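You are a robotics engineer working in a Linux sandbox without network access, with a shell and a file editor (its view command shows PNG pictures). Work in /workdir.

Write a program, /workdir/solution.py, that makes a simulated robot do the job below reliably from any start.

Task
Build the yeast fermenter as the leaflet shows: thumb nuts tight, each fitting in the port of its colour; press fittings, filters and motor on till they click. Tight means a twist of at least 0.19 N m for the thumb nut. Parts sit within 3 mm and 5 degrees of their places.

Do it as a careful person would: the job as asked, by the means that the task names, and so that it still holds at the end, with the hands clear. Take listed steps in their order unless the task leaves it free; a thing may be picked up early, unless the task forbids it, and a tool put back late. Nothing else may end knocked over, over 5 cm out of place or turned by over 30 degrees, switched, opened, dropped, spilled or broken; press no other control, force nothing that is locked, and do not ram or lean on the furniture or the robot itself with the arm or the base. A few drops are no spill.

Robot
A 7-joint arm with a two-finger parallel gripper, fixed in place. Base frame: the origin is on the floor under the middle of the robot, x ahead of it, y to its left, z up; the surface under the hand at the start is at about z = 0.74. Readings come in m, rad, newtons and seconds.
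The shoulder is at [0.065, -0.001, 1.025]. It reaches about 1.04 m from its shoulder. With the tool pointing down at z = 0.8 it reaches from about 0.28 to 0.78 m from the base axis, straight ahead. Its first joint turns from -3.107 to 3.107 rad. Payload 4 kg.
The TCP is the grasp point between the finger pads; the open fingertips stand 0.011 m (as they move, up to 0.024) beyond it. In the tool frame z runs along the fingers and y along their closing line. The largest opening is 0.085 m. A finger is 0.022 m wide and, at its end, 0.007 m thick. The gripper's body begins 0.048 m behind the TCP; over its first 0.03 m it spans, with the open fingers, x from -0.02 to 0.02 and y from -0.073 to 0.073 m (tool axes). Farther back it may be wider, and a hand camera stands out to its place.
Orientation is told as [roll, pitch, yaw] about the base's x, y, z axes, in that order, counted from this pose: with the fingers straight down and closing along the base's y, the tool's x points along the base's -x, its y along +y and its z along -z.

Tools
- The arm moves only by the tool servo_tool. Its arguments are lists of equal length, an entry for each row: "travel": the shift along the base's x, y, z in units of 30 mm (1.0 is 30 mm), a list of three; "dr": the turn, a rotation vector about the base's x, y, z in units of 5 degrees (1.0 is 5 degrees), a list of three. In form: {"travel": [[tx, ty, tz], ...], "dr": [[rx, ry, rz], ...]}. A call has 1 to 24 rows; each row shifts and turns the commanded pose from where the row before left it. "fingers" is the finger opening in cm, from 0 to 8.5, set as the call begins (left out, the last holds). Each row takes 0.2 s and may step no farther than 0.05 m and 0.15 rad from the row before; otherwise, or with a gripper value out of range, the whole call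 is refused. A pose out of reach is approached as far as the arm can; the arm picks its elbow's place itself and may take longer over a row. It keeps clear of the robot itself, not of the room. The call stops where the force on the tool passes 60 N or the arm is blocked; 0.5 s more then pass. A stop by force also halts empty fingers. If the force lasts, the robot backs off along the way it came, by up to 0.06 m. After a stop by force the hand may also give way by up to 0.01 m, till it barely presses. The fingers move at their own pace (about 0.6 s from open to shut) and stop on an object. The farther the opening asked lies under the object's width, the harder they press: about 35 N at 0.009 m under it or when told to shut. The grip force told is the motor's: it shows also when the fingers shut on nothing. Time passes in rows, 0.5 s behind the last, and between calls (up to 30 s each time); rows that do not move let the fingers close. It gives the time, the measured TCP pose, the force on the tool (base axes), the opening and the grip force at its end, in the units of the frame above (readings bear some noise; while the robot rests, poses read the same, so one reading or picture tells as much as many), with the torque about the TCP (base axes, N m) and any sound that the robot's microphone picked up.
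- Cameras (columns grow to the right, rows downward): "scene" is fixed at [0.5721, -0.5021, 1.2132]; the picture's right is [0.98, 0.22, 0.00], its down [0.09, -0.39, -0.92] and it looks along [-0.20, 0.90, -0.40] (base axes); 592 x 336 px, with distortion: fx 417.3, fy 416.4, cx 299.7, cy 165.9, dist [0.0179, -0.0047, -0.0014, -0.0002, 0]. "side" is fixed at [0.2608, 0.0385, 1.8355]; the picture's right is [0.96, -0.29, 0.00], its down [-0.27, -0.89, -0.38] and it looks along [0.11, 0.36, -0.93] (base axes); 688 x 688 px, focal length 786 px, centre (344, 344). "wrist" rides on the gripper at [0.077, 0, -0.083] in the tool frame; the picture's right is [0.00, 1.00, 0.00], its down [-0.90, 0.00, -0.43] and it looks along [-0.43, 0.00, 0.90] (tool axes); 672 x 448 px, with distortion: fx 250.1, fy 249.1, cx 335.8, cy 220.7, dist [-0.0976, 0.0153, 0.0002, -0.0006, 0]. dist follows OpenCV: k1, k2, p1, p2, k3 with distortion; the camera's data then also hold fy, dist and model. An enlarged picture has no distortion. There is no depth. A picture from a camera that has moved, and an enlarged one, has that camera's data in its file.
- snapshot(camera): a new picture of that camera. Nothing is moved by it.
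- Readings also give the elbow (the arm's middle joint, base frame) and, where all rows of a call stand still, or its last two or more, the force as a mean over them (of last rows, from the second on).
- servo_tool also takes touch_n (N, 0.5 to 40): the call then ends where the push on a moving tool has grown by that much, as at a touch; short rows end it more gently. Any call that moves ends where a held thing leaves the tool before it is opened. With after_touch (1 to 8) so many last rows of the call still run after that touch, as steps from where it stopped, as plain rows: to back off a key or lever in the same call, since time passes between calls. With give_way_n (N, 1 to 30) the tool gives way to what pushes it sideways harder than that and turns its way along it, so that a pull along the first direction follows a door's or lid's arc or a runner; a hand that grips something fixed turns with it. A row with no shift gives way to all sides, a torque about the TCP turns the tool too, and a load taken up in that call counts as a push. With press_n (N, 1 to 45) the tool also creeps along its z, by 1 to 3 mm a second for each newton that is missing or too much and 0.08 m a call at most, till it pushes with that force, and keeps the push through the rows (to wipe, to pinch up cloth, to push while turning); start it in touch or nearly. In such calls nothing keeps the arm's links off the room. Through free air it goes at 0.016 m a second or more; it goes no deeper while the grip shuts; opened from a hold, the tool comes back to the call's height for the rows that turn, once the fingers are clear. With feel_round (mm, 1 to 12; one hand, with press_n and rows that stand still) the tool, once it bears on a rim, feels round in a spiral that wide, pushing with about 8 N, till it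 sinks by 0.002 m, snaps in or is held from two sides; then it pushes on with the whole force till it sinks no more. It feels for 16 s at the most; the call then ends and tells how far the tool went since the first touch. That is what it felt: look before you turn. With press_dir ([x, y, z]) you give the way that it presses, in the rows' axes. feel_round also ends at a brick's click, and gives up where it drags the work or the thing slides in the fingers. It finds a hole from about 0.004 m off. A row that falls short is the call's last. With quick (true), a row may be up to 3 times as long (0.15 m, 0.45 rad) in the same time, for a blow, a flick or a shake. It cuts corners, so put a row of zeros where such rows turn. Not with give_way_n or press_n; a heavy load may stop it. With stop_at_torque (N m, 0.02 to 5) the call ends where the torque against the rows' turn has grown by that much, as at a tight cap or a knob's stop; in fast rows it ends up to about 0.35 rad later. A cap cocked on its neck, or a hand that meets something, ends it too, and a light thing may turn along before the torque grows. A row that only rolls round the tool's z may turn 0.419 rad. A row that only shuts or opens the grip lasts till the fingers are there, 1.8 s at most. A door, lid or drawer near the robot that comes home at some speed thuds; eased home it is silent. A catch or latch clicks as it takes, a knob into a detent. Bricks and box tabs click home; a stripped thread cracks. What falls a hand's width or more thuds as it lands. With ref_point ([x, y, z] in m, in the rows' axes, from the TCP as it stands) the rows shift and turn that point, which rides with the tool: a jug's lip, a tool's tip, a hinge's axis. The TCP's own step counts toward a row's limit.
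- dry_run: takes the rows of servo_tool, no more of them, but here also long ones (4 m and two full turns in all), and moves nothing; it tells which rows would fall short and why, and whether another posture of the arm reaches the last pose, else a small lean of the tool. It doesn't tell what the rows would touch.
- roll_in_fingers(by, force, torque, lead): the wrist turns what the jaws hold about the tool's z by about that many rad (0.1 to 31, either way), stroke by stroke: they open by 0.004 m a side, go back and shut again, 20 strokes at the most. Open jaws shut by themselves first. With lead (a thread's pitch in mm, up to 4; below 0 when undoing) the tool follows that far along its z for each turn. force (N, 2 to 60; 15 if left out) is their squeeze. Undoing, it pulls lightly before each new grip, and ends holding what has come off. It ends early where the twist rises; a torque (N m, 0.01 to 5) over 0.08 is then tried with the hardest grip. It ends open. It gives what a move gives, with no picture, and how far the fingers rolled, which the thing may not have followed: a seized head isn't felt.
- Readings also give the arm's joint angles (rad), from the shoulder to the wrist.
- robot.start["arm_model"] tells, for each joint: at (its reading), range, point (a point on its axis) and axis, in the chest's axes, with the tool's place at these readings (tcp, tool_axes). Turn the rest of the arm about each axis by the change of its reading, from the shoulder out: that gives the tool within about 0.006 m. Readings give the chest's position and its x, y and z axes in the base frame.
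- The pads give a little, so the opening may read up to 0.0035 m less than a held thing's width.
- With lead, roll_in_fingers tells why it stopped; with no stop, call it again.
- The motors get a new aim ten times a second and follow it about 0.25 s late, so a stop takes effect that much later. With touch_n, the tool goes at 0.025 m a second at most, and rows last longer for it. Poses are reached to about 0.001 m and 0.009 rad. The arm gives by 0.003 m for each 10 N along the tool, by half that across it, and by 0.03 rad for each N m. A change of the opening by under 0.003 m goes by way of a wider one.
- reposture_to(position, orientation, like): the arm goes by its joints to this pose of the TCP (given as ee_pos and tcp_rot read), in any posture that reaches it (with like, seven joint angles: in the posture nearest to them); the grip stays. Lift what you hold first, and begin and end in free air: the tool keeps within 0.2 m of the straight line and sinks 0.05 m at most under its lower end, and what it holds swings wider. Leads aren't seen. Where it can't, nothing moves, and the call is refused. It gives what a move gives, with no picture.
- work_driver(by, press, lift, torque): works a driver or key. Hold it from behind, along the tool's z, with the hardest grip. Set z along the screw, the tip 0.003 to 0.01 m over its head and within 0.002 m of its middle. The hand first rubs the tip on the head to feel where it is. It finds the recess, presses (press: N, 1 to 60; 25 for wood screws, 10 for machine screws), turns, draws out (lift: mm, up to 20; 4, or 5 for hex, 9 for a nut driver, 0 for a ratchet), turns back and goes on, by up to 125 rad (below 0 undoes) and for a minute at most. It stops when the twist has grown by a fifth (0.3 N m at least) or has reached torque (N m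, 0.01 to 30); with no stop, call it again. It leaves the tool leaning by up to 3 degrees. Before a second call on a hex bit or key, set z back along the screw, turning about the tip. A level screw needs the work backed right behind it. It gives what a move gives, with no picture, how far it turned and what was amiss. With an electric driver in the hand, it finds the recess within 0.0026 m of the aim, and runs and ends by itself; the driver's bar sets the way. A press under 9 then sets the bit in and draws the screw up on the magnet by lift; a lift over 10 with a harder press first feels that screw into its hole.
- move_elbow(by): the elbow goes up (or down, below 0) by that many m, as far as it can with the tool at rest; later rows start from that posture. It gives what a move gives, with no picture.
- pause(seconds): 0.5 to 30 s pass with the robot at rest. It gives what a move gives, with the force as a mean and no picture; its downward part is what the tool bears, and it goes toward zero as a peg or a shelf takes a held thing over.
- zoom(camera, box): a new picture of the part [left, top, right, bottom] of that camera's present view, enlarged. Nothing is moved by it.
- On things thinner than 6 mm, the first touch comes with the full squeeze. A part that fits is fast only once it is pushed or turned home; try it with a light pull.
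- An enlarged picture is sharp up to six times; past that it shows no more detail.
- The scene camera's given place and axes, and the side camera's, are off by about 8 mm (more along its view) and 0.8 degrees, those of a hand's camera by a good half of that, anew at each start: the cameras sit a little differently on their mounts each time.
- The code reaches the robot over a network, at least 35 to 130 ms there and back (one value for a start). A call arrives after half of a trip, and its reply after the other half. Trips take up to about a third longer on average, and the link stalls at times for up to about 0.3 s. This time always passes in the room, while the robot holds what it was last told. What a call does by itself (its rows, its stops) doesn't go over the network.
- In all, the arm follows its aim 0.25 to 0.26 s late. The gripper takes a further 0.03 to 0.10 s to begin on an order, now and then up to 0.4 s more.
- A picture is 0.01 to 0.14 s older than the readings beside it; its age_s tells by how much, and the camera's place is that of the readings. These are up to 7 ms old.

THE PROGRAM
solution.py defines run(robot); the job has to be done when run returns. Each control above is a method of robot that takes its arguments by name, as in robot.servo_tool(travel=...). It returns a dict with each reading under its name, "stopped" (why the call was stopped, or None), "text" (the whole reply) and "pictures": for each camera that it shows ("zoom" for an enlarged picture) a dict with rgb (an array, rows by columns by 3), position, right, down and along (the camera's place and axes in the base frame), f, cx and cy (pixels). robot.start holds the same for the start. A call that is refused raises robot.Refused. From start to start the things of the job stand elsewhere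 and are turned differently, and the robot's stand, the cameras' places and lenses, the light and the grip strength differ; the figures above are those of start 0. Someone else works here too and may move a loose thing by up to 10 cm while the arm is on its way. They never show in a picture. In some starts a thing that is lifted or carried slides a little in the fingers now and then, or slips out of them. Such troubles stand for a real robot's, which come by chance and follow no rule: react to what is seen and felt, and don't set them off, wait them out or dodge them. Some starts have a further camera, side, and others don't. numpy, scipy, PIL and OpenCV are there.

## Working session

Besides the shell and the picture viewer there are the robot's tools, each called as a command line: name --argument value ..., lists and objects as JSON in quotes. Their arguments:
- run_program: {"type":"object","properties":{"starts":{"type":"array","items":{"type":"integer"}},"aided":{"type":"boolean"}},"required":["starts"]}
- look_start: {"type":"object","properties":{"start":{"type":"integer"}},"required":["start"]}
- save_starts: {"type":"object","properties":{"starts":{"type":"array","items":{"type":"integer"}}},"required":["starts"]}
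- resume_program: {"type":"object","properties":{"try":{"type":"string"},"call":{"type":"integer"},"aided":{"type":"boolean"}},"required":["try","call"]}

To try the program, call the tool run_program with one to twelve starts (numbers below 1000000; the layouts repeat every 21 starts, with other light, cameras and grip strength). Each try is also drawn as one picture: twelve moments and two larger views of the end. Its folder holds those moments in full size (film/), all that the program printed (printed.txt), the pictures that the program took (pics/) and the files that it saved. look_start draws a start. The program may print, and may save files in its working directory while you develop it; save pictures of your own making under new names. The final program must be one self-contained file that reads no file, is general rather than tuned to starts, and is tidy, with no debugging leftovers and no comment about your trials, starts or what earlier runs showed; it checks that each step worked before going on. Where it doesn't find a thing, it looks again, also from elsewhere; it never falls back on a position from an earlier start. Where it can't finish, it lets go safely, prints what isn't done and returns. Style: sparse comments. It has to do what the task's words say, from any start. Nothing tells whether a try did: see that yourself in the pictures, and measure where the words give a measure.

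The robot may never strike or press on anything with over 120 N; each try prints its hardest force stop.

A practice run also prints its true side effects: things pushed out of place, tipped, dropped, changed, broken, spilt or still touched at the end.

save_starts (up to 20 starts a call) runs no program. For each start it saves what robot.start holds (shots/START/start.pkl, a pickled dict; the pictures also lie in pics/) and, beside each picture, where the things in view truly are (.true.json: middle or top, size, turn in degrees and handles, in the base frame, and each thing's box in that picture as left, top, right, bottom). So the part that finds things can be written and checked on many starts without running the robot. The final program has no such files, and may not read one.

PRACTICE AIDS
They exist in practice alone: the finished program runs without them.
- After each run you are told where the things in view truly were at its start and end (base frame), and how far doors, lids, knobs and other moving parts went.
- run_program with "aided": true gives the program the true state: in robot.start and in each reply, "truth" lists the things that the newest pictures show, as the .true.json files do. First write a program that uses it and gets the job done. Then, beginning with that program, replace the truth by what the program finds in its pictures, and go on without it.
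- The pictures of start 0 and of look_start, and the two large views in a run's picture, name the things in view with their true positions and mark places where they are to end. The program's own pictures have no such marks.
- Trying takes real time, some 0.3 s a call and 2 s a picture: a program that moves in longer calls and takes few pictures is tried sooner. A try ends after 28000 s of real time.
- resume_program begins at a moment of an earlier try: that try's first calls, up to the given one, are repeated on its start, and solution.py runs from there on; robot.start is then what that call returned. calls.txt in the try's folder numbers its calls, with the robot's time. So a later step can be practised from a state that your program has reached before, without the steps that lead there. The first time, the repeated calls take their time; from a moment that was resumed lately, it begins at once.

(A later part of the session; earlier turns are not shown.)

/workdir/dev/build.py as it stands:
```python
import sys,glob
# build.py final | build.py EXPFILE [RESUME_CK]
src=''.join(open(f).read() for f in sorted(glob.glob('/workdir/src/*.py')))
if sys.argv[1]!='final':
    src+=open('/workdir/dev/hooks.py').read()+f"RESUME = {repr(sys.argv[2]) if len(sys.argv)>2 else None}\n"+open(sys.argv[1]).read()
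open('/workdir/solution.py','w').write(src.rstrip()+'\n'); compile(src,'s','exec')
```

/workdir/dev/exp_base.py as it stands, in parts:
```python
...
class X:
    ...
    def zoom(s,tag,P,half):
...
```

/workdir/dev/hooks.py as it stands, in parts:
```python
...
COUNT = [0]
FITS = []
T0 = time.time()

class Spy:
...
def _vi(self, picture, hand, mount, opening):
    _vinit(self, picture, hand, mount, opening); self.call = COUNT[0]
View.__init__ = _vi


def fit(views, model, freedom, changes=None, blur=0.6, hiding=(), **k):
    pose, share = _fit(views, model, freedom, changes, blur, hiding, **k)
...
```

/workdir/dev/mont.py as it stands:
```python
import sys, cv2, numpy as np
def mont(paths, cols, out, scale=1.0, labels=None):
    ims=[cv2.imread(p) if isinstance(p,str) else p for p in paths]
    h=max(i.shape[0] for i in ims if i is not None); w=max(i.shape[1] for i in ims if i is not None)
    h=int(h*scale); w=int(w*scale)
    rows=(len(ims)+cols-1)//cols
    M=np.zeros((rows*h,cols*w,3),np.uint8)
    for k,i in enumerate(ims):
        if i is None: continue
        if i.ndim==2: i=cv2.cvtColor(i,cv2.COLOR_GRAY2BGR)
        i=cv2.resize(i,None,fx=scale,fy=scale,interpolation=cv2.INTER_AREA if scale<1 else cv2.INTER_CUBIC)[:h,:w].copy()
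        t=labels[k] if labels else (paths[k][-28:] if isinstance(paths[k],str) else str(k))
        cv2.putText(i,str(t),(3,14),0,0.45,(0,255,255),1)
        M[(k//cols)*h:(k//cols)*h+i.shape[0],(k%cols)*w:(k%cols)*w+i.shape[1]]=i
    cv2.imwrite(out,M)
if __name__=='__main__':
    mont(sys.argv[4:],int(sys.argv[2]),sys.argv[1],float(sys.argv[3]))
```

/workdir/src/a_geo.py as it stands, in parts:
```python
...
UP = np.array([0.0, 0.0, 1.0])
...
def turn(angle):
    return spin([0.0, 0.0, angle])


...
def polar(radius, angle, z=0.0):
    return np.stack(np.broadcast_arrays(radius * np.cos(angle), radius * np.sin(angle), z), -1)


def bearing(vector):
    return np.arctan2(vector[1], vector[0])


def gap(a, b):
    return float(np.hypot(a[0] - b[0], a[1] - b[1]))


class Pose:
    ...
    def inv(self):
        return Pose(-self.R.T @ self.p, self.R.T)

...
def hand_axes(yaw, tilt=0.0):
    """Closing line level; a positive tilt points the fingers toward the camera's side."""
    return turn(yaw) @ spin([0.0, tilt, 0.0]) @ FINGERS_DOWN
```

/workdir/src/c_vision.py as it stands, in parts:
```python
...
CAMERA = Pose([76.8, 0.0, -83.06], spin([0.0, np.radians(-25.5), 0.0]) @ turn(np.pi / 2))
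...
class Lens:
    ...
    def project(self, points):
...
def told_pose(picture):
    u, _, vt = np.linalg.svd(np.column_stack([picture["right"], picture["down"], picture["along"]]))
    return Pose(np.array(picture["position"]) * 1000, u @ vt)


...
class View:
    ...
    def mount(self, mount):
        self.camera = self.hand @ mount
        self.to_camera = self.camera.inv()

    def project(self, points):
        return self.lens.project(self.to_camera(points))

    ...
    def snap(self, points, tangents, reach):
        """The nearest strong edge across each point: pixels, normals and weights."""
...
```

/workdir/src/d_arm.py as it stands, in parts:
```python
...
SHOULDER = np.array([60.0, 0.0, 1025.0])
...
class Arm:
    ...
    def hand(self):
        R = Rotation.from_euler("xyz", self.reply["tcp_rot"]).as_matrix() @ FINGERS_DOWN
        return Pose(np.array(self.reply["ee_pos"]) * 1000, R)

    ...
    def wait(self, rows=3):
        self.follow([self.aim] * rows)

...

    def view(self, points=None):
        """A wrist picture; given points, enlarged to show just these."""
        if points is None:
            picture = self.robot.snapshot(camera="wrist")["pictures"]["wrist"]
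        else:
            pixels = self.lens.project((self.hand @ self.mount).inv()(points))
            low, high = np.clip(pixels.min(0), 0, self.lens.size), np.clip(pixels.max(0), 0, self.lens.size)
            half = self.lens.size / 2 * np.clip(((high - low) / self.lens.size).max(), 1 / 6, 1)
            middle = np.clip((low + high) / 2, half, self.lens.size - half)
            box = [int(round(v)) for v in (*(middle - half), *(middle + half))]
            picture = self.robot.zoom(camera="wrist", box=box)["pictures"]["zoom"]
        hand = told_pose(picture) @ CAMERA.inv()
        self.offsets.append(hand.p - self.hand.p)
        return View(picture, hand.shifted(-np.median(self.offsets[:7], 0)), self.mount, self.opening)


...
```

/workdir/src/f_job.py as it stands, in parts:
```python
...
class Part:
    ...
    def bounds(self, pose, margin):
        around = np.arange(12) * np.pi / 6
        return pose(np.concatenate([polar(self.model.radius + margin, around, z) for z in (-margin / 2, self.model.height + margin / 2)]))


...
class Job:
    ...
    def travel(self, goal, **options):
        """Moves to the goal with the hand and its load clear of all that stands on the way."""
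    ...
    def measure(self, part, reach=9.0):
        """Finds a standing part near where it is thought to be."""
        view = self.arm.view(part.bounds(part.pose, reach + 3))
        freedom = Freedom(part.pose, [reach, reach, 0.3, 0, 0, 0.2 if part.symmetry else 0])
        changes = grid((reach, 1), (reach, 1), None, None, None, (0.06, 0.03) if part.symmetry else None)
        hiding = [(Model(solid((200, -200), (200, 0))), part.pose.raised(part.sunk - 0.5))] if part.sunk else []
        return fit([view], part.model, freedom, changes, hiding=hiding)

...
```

View /tmp/m.png

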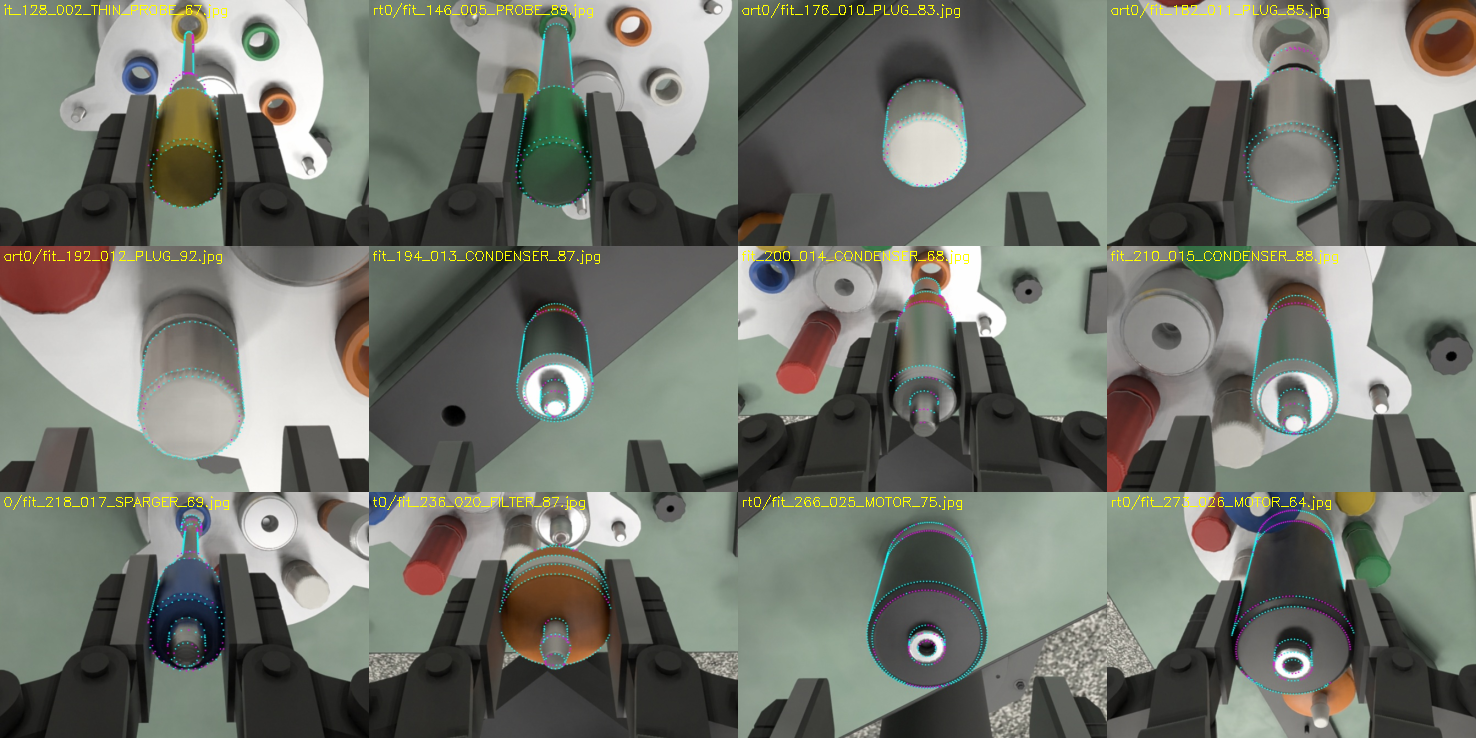

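```bash
cd /workdir
python3 - <<'E'
import pickle,json,glob,numpy as np
np.set_printoptions(precision=0,suppress=True,linewidth=220)
for s in range(21):
    st=pickle.load(open(f'shots/{s}/start.pkl','rb'))
    T={}
    for f in glob.glob(f'shots/{s}/pics/*.true.json'):
        d=json.load(open(f)); d=d if isinstance(d,list) else d.get('things',d)
        for t in d:
            c=tuple(np.round(np.array(t.get('middle',t.get('centre',t.get('top'))))*1000)); T[(t['name'],c)]=t
    if s==0: print(t)
    P=np.array([c for n,c in T]); az=np.degrees(np.arctan2(P[:,1],P[:,0]-60)); r=np.hypot(P[:,1],P[:,0]-60)
    e=np.array(st['ee_pos'])*1000
    g=lambda k:next((np.array(c[:2]) for n,c in T if k in n),None)
    print(s,'ee',e,np.degrees(st['tcp_rot']),'az',round(np.degrees(np.arctan2(e[1],e[0]-60))),'| az',az.min().round(),az.max().round(),'r',r.min().round(),r.max().round(),'plate',g('plate'),'glass',g('glass'),'cage',g('cage'),len(T), list(st['pictures']))
E
python3 dev/mont.py /tmp/m.png 3 0.7 shots/{1,3,7,10,14,18}/pics/*side.png
```

```text
{'name': 'condenser', 'centre': [0.549, 0.294, 0.792], 'size': [0.022, 0.022, 0.084], 'yaw': -17.0, 'tilt': 0, 'foot_top_z': [0.75, 0.834], 'box': [366, 187, 378, 216]}
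0 ee [ 145.  437. 1019.] [0. 0. 0.] az 79 | az 12.0 97.0 r 401.0 775.0 plate [129. 486.] glass [264. 624.] cage [120. 773.] 16 ['scene', 'wrist', 'side']
1 ee [ 441. -131. 1110.] [0. 0. 0.] az -19 | az -39.0 57.0 r 247.0 721.0 plate [373. 261.] glass [585. 280.] cage [608. 469.] 16 ['scene', 'wrist', 'side']
2 ee [ 218.  376. 1077.] [0. 0. 0.] az 67 | az 12.0 89.0 r 353.0 751.0 plate [223. 485.] glass [345. 643.] cage [223. 733.] 16 ['scene', 'wrist', 'side']
3 ee [ 404.  316. 1013.] [0. 0. 0.] az 43 | az 15.0 104.0 r 359.0 691.0 plate [122. 504.] glass [239. 625.] cage [ 70. 691.] 16 ['scene', 'wrist', 'side']
4 ee [ 213.  310. 1108.] [0. 0. 0.] az 64 | az -1.0 90.0 r 335.0 735.0 plate [222. 381.] glass [332. 566.] cage [197. 666.] 16 ['scene', 'wrist', 'side']
5 ee [ 469.  -21. 1047.] [ 0. -0. -0.] az -3 | az -58.0 45.0 r 246.0 691.0 plate [368. 131.] glass [573.  94.] cage [579. 269.] 16 ['scene', 'wrist', 'side']
6 ee [  62.  371. 1071.] [0. 0. 0.] az 90 | az 22.0 97.0 r 354.0 770.0 plate [119. 503.] glass [222. 641.] cage [140. 766.] 16 ['scene', 'wrist', 'side']
7 ee [ 246. -389. 1046.] [0. 0. 0.] az -64 | az -109.0 3.0 r 335.0 737.0 plate [ 375. -132.] glass [ 523. -293.] cage [ 675. -131.] 16 ['scene', 'wrist', 'side']
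8 ee [ 473.  254. 1079.] [0. 0. 0.] az 32 | az -37.0 60.0 r 263.0 657.0 plate [378. 298.] glass [605. 254.] cage [546. 442.] 16 ['scene', 'wrist', 'side']
9 ee [ 431. -330. 1076.] [0. 0. 0.] az -42 | az -40.0 57.0 r 286.0 652.0 plate [403. 255.] glass [603. 269.] cage [511. 471.] 16 ['scene', 'wrist', 'side']
10 ee [ 505.  -10. 1053.] [0. 0. 0.] az -1 | az 15.0 97.0 r 381.0 769.0 plate [143. 526.] glass [279. 656.] cage [124. 766.] 16 ['scene', 'wrist', 'side']
11 ee [ 194.  417. 1072.] [0. 0. 0.] az 72 | az 8.0 90.0 r 382.0 803.0 plate [224. 450.] glass [367. 582.] cage [223. 675.] 16 ['scene', 'wrist', 'side']
12 ee [ 433.  -80. 1100.] [0. 0. 0.] az -12 | az -36.0 56.0 r 253.0 744.0 plate [351. 316.] glass [564. 320.] cage [611. 500.] 16 ['scene', 'wrist', 'side']
13 ee [  87.  366. 1101.] [0. 0. 0.] az 86 | az 16.0 93.0 r 357.0 777.0 plate [184. 506.] glass [304. 644.] cage [218. 761.] 16 ['scene', 'wrist', 'side']
14 ee [ 436. -145. 1056.] [0. 0. 0.] az -21 | az -48.0 53.0 r 225.0 662.0 plate [374. 238.] glass [550. 191.] cage [569. 394.] 16 ['scene', 'wrist', 'side']
15 ee [ 442.  310. 1071.] [0. 0. 0.] az 39 | az -49.0 54.0 r 236.0 749.0 plate [372. 289.] glass [597. 306.] cage [603. 516.] 16 ['scene', 'wrist', 'side']
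16 ee [ 222.  413. 1066.] [0. 0. 0.] az 69 | az -8.0 93.0 r 398.0 771.0 plate [207. 370.] glass [356. 499.] cage [211. 664.] 16 ['scene', 'wrist', 'side']
17 ee [ 198.  415. 1088.] [0. 0. 0.] az 72 | az 16.0 98.0 r 346.0 726.0 plate [110. 506.] glass [298. 657.] cage [147. 721.] 16 ['scene', 'wrist', 'side']
18 ee [ 419. -189. 1104.] [0. 0. 0.] az -28 | az -38.0 63.0 r 288.0 681.0 plate [386. 291.] glass [564. 281.] cage [569. 453.] 16 ['scene', 'wrist', 'side']
19 ee [ 539.   70. 1005.] [0. 0. 0.] az 8 | az -3.0 92.0 r 327.0 700.0 plate [178. 426.] glass [318. 562.] cage [171. 691.] 16 ['scene', 'wrist', 'side']
20 ee [ 178.  332. 1104.] [0. 0. 0.] az 70 | az 21.0 96.0 r 369.0 782.0 plate [153. 521.] glass [263. 671.] cage [125. 779.] 16 ['scene', 'wrist', 'side']
```

View /tmp/m.png

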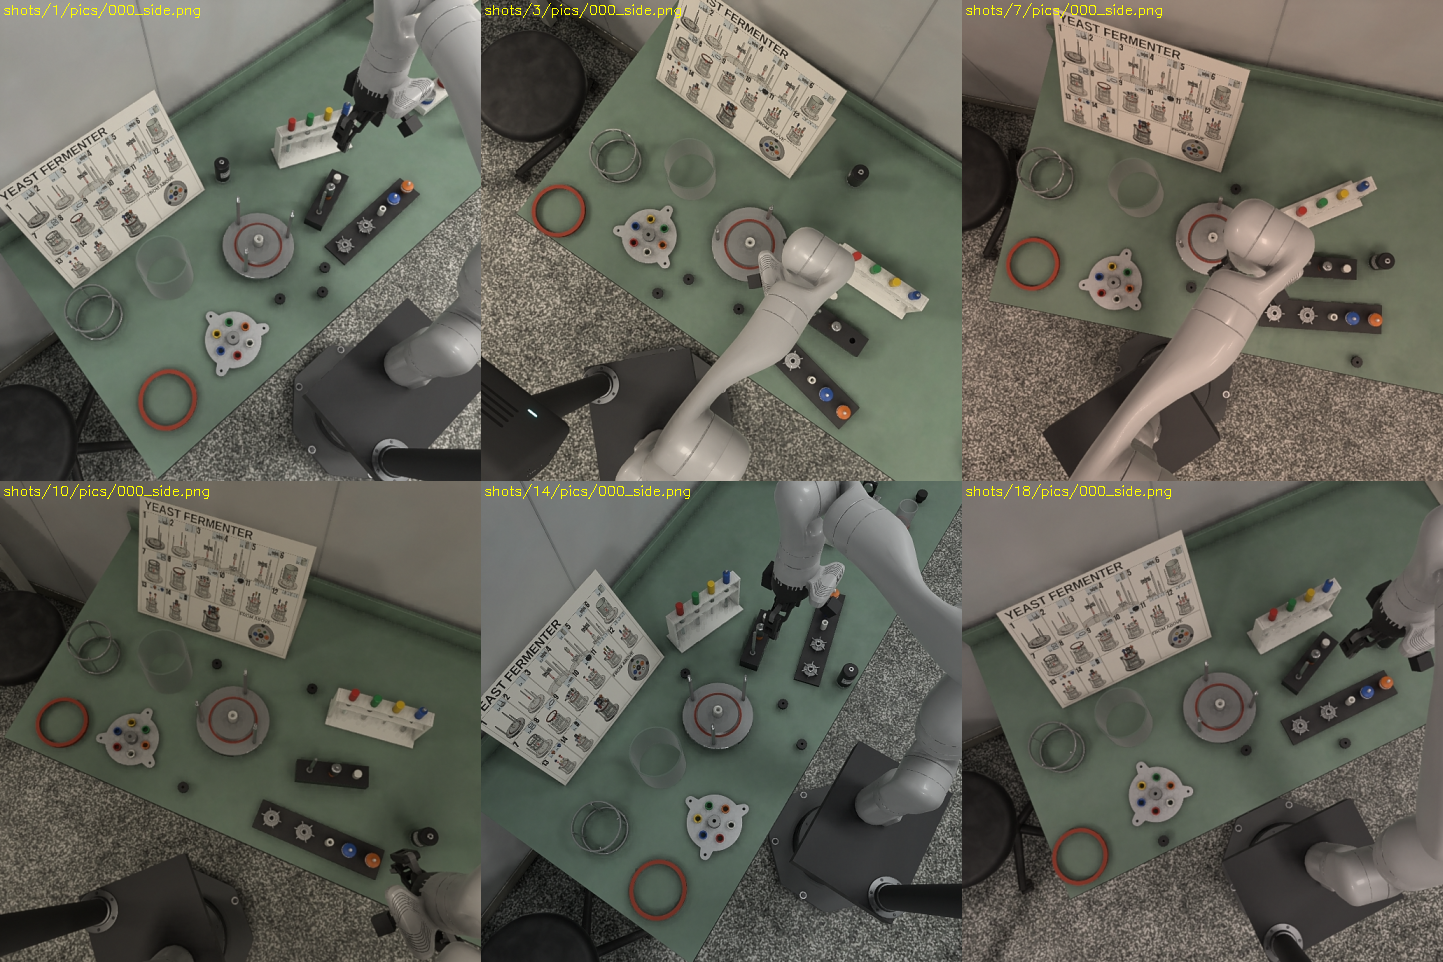

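```bash
cd /workdir; df -h /workdir | tail -1; free -g | head -2; python3 - <<'E'
s=open('src/d_arm.py').read()
a=s.index("    def view(self"); b=s.index("        hand = told_pose(picture)")
s=s[:a]+'''    def view_of(self, points):
        """A wrist picture, enlarged to show just these points."""
        pixels = self.lens.project((self.hand @ self.mount).inv()(points))
        low, high = np.clip(pixels.min(0), 0, self.lens.size), np.clip(pixels.max(0), 0, self.lens.size)
        return self.view((low + high) / 2 / self.lens.size, np.clip(((high - low) / self.lens.size).max(), 1 / 6, 1))

    def view(self, middle=(0.5, 0.5), share=1.0):
        if share > 0.95:
            picture = self.robot.snapshot(camera="wrist")["pictures"]["wrist"]
        else:
            middle = np.clip(middle, share / 2, 1 - share / 2)
            box = np.concatenate([(middle + side * share / 2) * self.lens.size for side in (-1, 1)])
            picture = self.robot.zoom(camera="wrist", box=box.round().astype(int).tolist())["pictures"]["zoom"]
'''+s[b:]
open('src/d_arm.py','w').write(s)
s=open('src/f_job.py').read().replace("arm.view(","arm.view_of(")
open('src/f_job.py','w').write(s)
s=open('dev/hooks.py').read()
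s=s.replace("""; self.call = COUNT[0]
""","""; self.call = COUNT[0]
    if SAVE_VIEWS[0]:
        with open('views.pkl', 'ab') as f:
            pickle.dump((COUNT[0], {k: (cv2.imencode('.png', v)[1] if k == 'rgb' else v) for k, v in picture.items()}, hand.p, hand.R, opening, mount.p, mount.R), f)
""").replace("FITS = []","FITS = []\nSAVE_VIEWS = [True]")
open('dev/hooks.py','w').write(s)
E
cat > dev/exp4.py <<'E'
def run(robot):
    print('wall', time.time())
    truth = robot.start['truth']
    pickle.dump(truth, open('truth.pkl', 'wb'))
    robot = Spy(robot)
    job = Job(robot); arm = job.arm
    get = lambda k: next(t for t in truth if k in t['name'])
    t = get('plate'); P = np.array(t['centre']) * 1000 - turn(np.radians(t['yaw'])) @ [0, 11.3, 0]; P[2] = 740
    def over(az, r, z):
        R = hand_axes(az + np.pi, np.radians(25))
        return Pose(SHOULDER * [1, 1, 0] + polar(r, az, z) - R @ CAMERA.p, R)
    def go(p, h, **k):
        arm.travel(p, h, **k); arm.wait(2)
    az = bearing(arm.hand.p - SHOULDER)
    go(over(az, 480, 1230), 1000, opening=40); arm.view()
    az = bearing(P - SHOULDER)
    b = job.parts['plate'].bounds(Pose(P), 15)
    for roll, x, y, z, tilt in [(0, 0, 0, 850, 0), (1.6, 0, 0, 850, 0), (0.8, 0, 170, 945, 0), (-0.8, 0, -170, 945, 0), (-1.6, 0, 0, 850, 0), (0, -60, 0, 945, 0)]:
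        R = hand_axes(az + np.pi + roll, tilt)
        g = Pose(P * [1, 1, 0] + R @ [x, y, 0] + z * UP, R)
        go(g, 945 if gap(g.p, arm.aim.p) > 20 else 850); arm.view_of(b)
    az = bearing((np.array(get('glass')['centre']) + np.array(get('shaft')['centre'])) * 500 - SHOULDER)
    for d in (36, 12, -12, -36):
        go(over(az + np.radians(d), 500, 1130), 1000); arm.view()
        for m in ((0.3, 0.28), (0.7, 0.28), (0.3, 0.72), (0.7, 0.72)): arm.view(m, 0.5)
    print('wall', time.time())
E
python3 dev/build.py dev/exp4.py
```

```text
/dev/vda        252G  1.8G   80G   3% /
               total        used        free      shared  buff/cache   available
Mem:               3           0           3           0           0           3
```

run_program --starts '[1,3,5,7,8,10,11,14,15,16,19,20]' --aided true

```text
start 1: the program ran to its end; ended at 48 s after 49 calls; force stops 0; side effects: none; picture: runs/011_start1/film.png
truly, at the start (base frame, m): stirrer shaft middle [0.462, -0.113, 0.811], turned -69.0 degrees; impeller middle [0.358, -0.106, 0.755], turned -88.0 degrees; impeller middle [0.36, -0.186, 0.755], turned -88.0 degrees; spacer sleeve middle [0.362, -0.246, 0.762], turned -88.0 degrees; glass cylinder middle [0.585, 0.28, 0.8], turned -90.0 degrees; baffle cage middle [0.608, 0.469, 0.79], turned -13.0 degrees; rim gasket middle [0.353, 0.457, 0.746], turned 58.0 degrees; head plate middle [0.373, 0.261, 0.754], turned -86.0 degrees; thumb nut middle [0.306, 0.022, 0.748], turned 24.0 degrees; thumb nut middle [0.348, -0.028, 0.748], turned 156.0 degrees; thumb nut middle [0.361, 0.112, 0.748], turned -157.0 degrees; acidity probe middle [0.658, -0.188, 0.829], turned -112.0 degrees; oxygen probe middle [0.639, -0.234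, 0.829], turned -112.0 degrees; temperature probe middle [0.621, -0.28, 0.829], turned -112.0 degrees; sparger tube middle [0.602, -0.327, 0.829], turned -112.0 degrees; condenser middle [0.481, -0.165, 0.792], turned -69.0 degrees
truly, at the end (base frame, m): stirrer shaft middle [0.462, -0.113, 0.811], turned -69.0 degrees; impeller middle [0.358, -0.106, 0.755], turned -88.0 degrees; impeller middle [0.36, -0.186, 0.755], turned -88.0 degrees; spacer sleeve middle [0.362, -0.246, 0.762], turned -88.0 degrees; glass cylinder middle [0.585, 0.28, 0.8], turned -90.0 degrees; baffle cage middle [0.608, 0.469, 0.79], turned -13.0 degrees; rim gasket middle [0.353, 0.457, 0.746], turned 58.0 degrees; head plate middle [0.373, 0.261, 0.754], turned -86.0 degrees; thumb nut middle [0.306, 0.022, 0.748], turned 24.0 degrees; thumb nut middle [0.348, -0.028, 0.748], turned 156.0 degrees; thumb nut middle [0.361, 0.112, 0.748], turned -157.0 degrees; acidity probe middle [0.658, -0.188, 0.829], turned -112.0 degrees; oxygen probe middle [0.639, -0.234, 0.829], turned -112.0 degrees; temperature probe middle [0.621, -0.28, 0.829], turned -112.0 degrees; sparger tube middle [0.602, -0.327, 0.829], turned -112.0 degrees; condenser middle [0.481, -0.165, 0.792], turned -69.0 degrees
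0.01, 0.0] w=40.5/0 j3,7=0.2,0.0  
  #2 t=6/7 servo2 {} p=[480.1, -146.3, 1122.4] F=[-0.13, 0.2, 0.03] T=[0.01, -0.01, -0.01] w=40.5/0 j3,7=0.2,0.0  
  #4 t=10/13 servo15 {} p=[359.9, 258.7, 851.0] F=[-0.1, -0.5, 0.0] T=[0.03, 0.0, 0.0] w=40.5/0 j3,7=-0.2,-0.2  
  #5 t=11/13 servo2 {} p=[359.9, 258.5, 851.2] F=[0.25, -0.04, 0.15] T=[-0.01, 0.0, 0.02] w=40.5/0 j3,7=-0.2,-0.2  
  #7 t=15/19 servo14 {} p=[361.6, 258.6, 850.7] F=[-0.5, 0.8, 0.0] T=[0.03, -0.01, 0.02] w=40.5/0 j3,7=-0.7,1.1  
  #8 t=16/20 servo2 {} p=[361.6, 258.6, 850.8] F=[-0.07, 0.01, -0.16] T=[-0.03, -0.03, -0.05] w=40.5/0 j3,7=-0.7,1.1  
  #10 t=18/25 servo10 {} p=[530.7, 249.1, 945.9] F=[-0.9, 0.6, -0.7] T=[0.03, 0.0, -0.03] w=40.5/0 j3,7=-0.5,0.8  
  #11 t=20/27 servo2 {} p=[530.5, 249.1, 946.1] F=[-0.11, -0.37, -0.29] T=[0.0, -0.01, 0.0] w=40.5/0 j3,7=-0.5,0.8  
  #13 t=23/33 servo14 {} p=[376.1, 427.3, 947.5] F=[-0.4, -0.5, -0.6] T=[0.03, 0.0, 0.02] w=40.5/0 j3,7=-0.1,-1.1  
  #14 t=24/34 servo2 {} p=[376.0, 427.4, 947.6] F=[-0.03, 0.21, 0.03] T=[0.02, 0.01, -0.01] w=40.5/0 j3,7=-0.1,-1.1  
  #16 t=27/39 servo10 {} p=[360.0, 259.7, 850.9] F=[0.2, -0.5, 0.3] T=[-0.01, -0.01, -0.03] w=40.5/0 j3,7=0.1,-1.5  
  #17 t=28/40 servo2 {} p=[360.2, 259.9, 851.2] F=[-0.12, 0.03, 0.0] T=[0.01, 0.02, 0.01] w=40.5/0 j3,7=0.1,-1.5  
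  #19 t=32/45 servo16 {} p=[314.3, 219.1, 945.4] F=[0.5, -0.3, -0.7] T=[0.0, -0.01, 0.01] w=40.5/0 j3,7=-0.2,-0.1  
  #20 t=33/47 servo2 {} p=[314.3, 219.5, 945.3] F=[0.32, 0.19, 0.09] T=[0.0, 0.0, 0.02] w=40.5/0 j3,7=-0.2,-0.1  
  #22 t=35/51 servo7 {} p=[382.4, 334.0, 1019.9] F=[0.8, -0.3, 0.8] T=[-0.01, -0.02, 0.0] w=40.5/0 j3,7=-0.3,-0.1  
  #23 t=36/52 servo2 {} p=[382.4, 333.9, 1020.0] F=[-0.12, -0.05, -0.2] T=[0.02, -0.03, 0.02] w=40.5/0 j3,7=-0.3,-0.1  
  #29 t=39/64 servo7 {} p=[490.8, 177.8, 1023.6] F=[0.0, -0.4, -0.3] T=[0.0, 0.01, 0.04] w=40.5/0 j3,7=-0.1,-0.0  
  #30 t=40/66 servo2 {} p=[490.9, 177.8, 1023.8] F=[0.03, -0.22, 0.18] T=[0.02, -0.01, 0.01] w=40.5/0 j3,7=-0.1,-0.0  
  #36 t=43/76 servo7 {} p=[524.6, -14.2, 1021.3] F=[-0.3, -0.3, 0.6] T=[-0.02, -0.01, 0.05] w=40.5/0 j3,7=0.1,0.0  
  #37 t=44/76 servo2 {} p=[524.6, -14.3, 1022.1] F=[-0.11, -0.12, 0.12] T=[0.0, -0.02, 0.02] w=40.5/0 j3,7=0.1,0.1  
  #43 t=46/84 servo7 {} p=[477.9, -204.0, 1024.1] F=[-1.1, 0.1, 0.1] T=[-0.01, 0.0, -0.01] w=40.5/0 j3,7=0.3,0.1  
  #44 t=47/85 servo2 {} p=[478.0, -203.6, 1024.2] F=[-0.31, 0.08, 0.07] T=[-0.02, -0.01, 0.0] w=40.5/0 j3,7=0.3,0.1  
wall 1797875276.4376664

start 3: the program ran to its end; ended at 47 s after 49 calls; force stops 0; side effects: none; picture: runs/011_start3/film.png
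truly, at the start (base frame, m): stirrer shaft middle [0.461, 0.245, 0.811], turned -46.0 degrees; impeller middle [0.35, 0.211, 0.755], turned -56.0 degrees; impeller middle [0.395, 0.145, 0.755], turned -56.0 degrees; spacer sleeve middle [0.429, 0.096, 0.762], turned -56.0 degrees; glass cylinder middle [0.239, 0.625, 0.8], turned -123.0 degrees; baffle cage middle [0.07, 0.691, 0.79], turned -122.0 degrees; rim gasket middle [-0.093, 0.596, 0.746], turned 88.0 degrees; head plate middle [0.122, 0.504, 0.754], turned -45.0 degrees; thumb nut middle [0.293, 0.285, 0.748], turned 146.0 degrees; thumb nut middle [0.189, 0.375, 0.748], turned -175.0 degrees; thumb nut middle [0.111, 0.355, 0.748], turned -134.0 degrees; acidity probe middle [0.562, 0.348, 0.829], turned -45.0 degrees; oxygen probe middle [0.598, 0.312, 0.829], turned -45.0 degrees; temperature probe middle [0.633, 0.277, 0.829], turned -45.0 degrees; sparger tube middle [0.669, 0.242, 0.829], turned -45.0 degrees; condenser middle [0.499, 0.206, 0.792], turned -46.0 degrees
truly, at the end (base frame, m): stirrer shaft middle [0.461, 0.245, 0.811], turned -46.0 degrees; impeller middle [0.35, 0.211, 0.755], turned -56.0 degrees; impeller middle [0.395, 0.145, 0.755], turned -56.0 degrees; spacer sleeve middle [0.429, 0.096, 0.762], turned -56.0 degrees; glass cylinder middle [0.239, 0.625, 0.8], turned -123.0 degrees; baffle cage middle [0.07, 0.691, 0.79], turned -122.0 degrees; rim gasket middle [-0.093, 0.596, 0.746], turned 88.0 degrees; head plate middle [0.122, 0.504, 0.754], turned -45.0 degrees; thumb nut middle [0.293, 0.285, 0.748], turned 146.0 degrees; thumb nut middle [0.189, 0.375, 0.748], turned -175.0 degrees; thumb nut middle [0.111, 0.355, 0.748], turned -134.0 degrees; acidity probe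 middle [0.562, 0.348, 0.829], turned -45.0 degrees; oxygen probe middle [0.598, 0.312, 0.829], turned -45.0 degrees; temperature probe middle [0.633, 0.277, 0.829], turned -45.0 degrees; sparger tube middle [0.669, 0.242, 0.829], turned -45.0 degrees; condenser middle [0.499, 0.206, 0.792], turned -46.0 degrees
03, 0.03] w=40.3/0 j3,7=0.1,0.0  
  #2 t=6/6 servo2 {} p=[388.2, 302.4, 1122.8] F=[0.17, 0.12, 0.15] T=[0.05, -0.05, 0.02] w=40.3/0 j3,7=0.1,0.0  
  #4 t=9/12 servo14 {} p=[113.1, 496.5, 850.9] F=[0.4, -0.7, 0.5] T=[-0.02, 0.01, -0.02] w=40.3/0 j3,7=-0.2,-0.1  
  #5 t=10/13 servo2 {} p=[113.2, 496.5, 850.7] F=[-0.12, -0.11, -0.03] T=[-0.03, 0.01, 0.01] w=40.3/0 j3,7=-0.2,-0.1  
  #7 t=14/18 servo14 {} p=[113.3, 496.4, 850.6] F=[0.1, 0.2, 0.9] T=[0.05, 0.03, 0.01] w=40.3/0 j3,7=-0.6,1.2  
  #8 t=15/19 servo2 {} p=[113.4, 496.5, 850.9] F=[0.01, -0.09, -0.07] T=[0.02, -0.02, 0.01] w=40.3/0 j3,7=-0.6,1.2  
  #10 t=18/24 servo10 {} p=[245.7, 605.9, 944.3] F=[-0.7, -0.1, 0.8] T=[-0.02, 0.0, -0.03] w=40.3/0 j3,7=-0.4,0.8  
  #11 t=19/25 servo2 {} p=[245.6, 605.8, 944.6] F=[-0.14, 0.02, 0.02] T=[0.01, -0.01, -0.01] w=40.3/0 j3,7=-0.4,0.8  
  #13 t=22/31 servo14 {} p=[9.8, 630.2, 945.4] F=[-0.5, -0.8, 0.2] T=[-0.02, -0.04, 0.01] w=40.3/0 j3,7=-0.1,-1.0  
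  #14 t=23/32 servo2 {} p=[9.9, 630.2, 945.4] F=[0.08, -0.21, 0.02] T=[0.03, 0.0, -0.02] w=40.3/0 j3,7=-0.1,-1.0  
  #16 t=26/37 servo10 {} p=[115.2, 495.8, 851.2] F=[-0.2, 0.2, 0.7] T=[0.03, -0.03, -0.02] w=40.3/0 j3,7=0.1,-1.5  
  #17 t=27/38 servo2 {} p=[115.2, 496.0, 851.5] F=[0.14, 0.08, -0.09] T=[-0.04, 0.02, -0.01] w=40.3/0 j3,7=0.1,-1.5  
  #19 t=31/44 servo16 {} p=[107.5, 435.6, 945.1] F=[0.4, -0.5, 0.1] T=[0.02, 0.0, 0.0] w=40.3/0 j3,7=-0.3,-0.1  
  #20 t=32/45 servo2 {} p=[107.5, 435.7, 944.9] F=[0.28, 0.13, -0.16] T=[0.03, 0.02, 0.01] w=40.3/0 j3,7=-0.3,-0.1  
  #22 t=34/49 servo7 {} p=[41.3, 464.8, 1023.6] F=[0.1, 0.3, -0.5] T=[-0.02, -0.03, 0.01] w=40.3/0 j3,7=-0.4,-0.1  
  #23 t=35/50 servo2 {} p=[41.5, 464.7, 1023.2] F=[-0.16, -0.21, -0.04] T=[0.0, 0.01, 0.01] w=40.3/0 j3,7=-0.4,-0.1  
  #29 t=38/63 servo7 {} p=[232.4, 431.4, 1022.7] F=[-0.1, -1.1, -0.3] T=[0.01, -0.01, 0.03] w=40.3/0 j3,7=-0.2,-0.0  
  #30 t=39/65 servo2 {} p=[231.9, 431.5, 1022.8] F=[0.17, 0.04, -0.15] T=[-0.03, -0.01, -0.01] w=40.3/0 j3,7=-0.2,-0.0  
  #36 t=42/76 servo7 {} p=[392.8, 324.8, 1023.0] F=[-0.3, 0.8, -0.4] T=[-0.01, 0.01, -0.04] w=40.3/0 j3,7=-0.0,-0.0  
  #37 t=43/77 servo2 {} p=[392.7, 325.1, 1022.8] F=[-0.11, -0.17, 0.12] T=[0.0, 0.02, 0.0] w=40.3/0 j3,7=-0.0,-0.0  
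  #43 t=46/86 servo7 {} p=[496.2, 161.5, 1021.7] F=[1.0, 0.0, -0.1] T=[-0.01, -0.01, 0.01] w=40.3/0 j3,7=0.1,0.0  
  #44 t=47/87 servo2 {} p=[496.2, 161.4, 1022.8] F=[-0.16, -0.14, 0.2] T=[0.06, 0.0, 0.04] w=40.3/0 j3,7=0.1,0.0  
wall 1797875279.531796

start 5: the program ran to its end; ended at 47 s after 50 calls; force stops 0; side effects: none; picture: runs/011_start5/film.png
truly, at the start (base frame, m): stirrer shaft middle [0.479, -0.315, 0.811], turned -93.0 degrees; impeller middle [0.376, -0.275, 0.755], turned -89.0 degrees; impeller middle [0.378, -0.355, 0.755], turned -89.0 degrees; spacer sleeve middle [0.379, -0.415, 0.762], turned -89.0 degrees; glass cylinder middle [0.573, 0.094, 0.8], turned 77.0 degrees; baffle cage middle [0.579, 0.269, 0.79], turned 66.0 degrees; rim gasket middle [0.395, 0.332, 0.746], turned -32.0 degrees; head plate middle [0.368, 0.131, 0.754], turned -98.0 degrees; thumb nut middle [0.303, -0.04, 0.748], turned -101.0 degrees; thumb nut middle [0.285, -0.355, 0.748], turned -56.0 degrees; thumb nut middle [0.331, -0.144, 0.748], turned -2.0 degrees; acidity probe middle [0.58, -0.289, 0.829], turned -85.0 degrees; oxygen probe middle [0.584, -0.339, 0.829], turned -85.0 degrees; temperature probe middle [0.588, -0.389, 0.829], turned -85.0 degrees; sparger tube middle [0.593, -0.439, 0.829], turned -85.0 degrees; condenser middle [0.476, -0.37, 0.792], turned -93.0 degrees
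truly, at the end (base frame, m): stirrer shaft middle [0.479, -0.315, 0.811], turned -93.0 degrees; impeller middle [0.376, -0.275, 0.755], turned -89.0 degrees; impeller middle [0.378, -0.355, 0.755], turned -89.0 degrees; spacer sleeve middle [0.379, -0.415, 0.762], turned -89.0 degrees; glass cylinder middle [0.573, 0.094, 0.8], turned 77.0 degrees; baffle cage middle [0.579, 0.269, 0.79], turned 66.0 degrees; rim gasket middle [0.395, 0.332, 0.746], turned -32.0 degrees; head plate middle [0.368, 0.131, 0.754], turned -98.0 degrees; thumb nut middle [0.303, -0.04, 0.748], turned -101.0 degrees; thumb nut middle [0.285, -0.355, 0.748], turned -56.0 degrees; thumb nut middle [0.331, -0.144, 0.748], turned -2.0 degrees; acidity probe middle [0.58, -0.289, 0.829], turned -85.0 degrees; oxygen probe middle [0.584, -0.339, 0.829], turned -85.0 degrees; temperature probe middle [0.588, -0.389, 0.829], turned -85.0 degrees; sparger tube middle [0.593, -0.439, 0.829], turned -85.0 degrees; condenser middle [0.476, -0.37, 0.792], turned -93.0 degrees
1, -1.4, 1.3] T=[0.03, 0.01, 0.03] w=40.1/0 j3,7=2.0,0.2  
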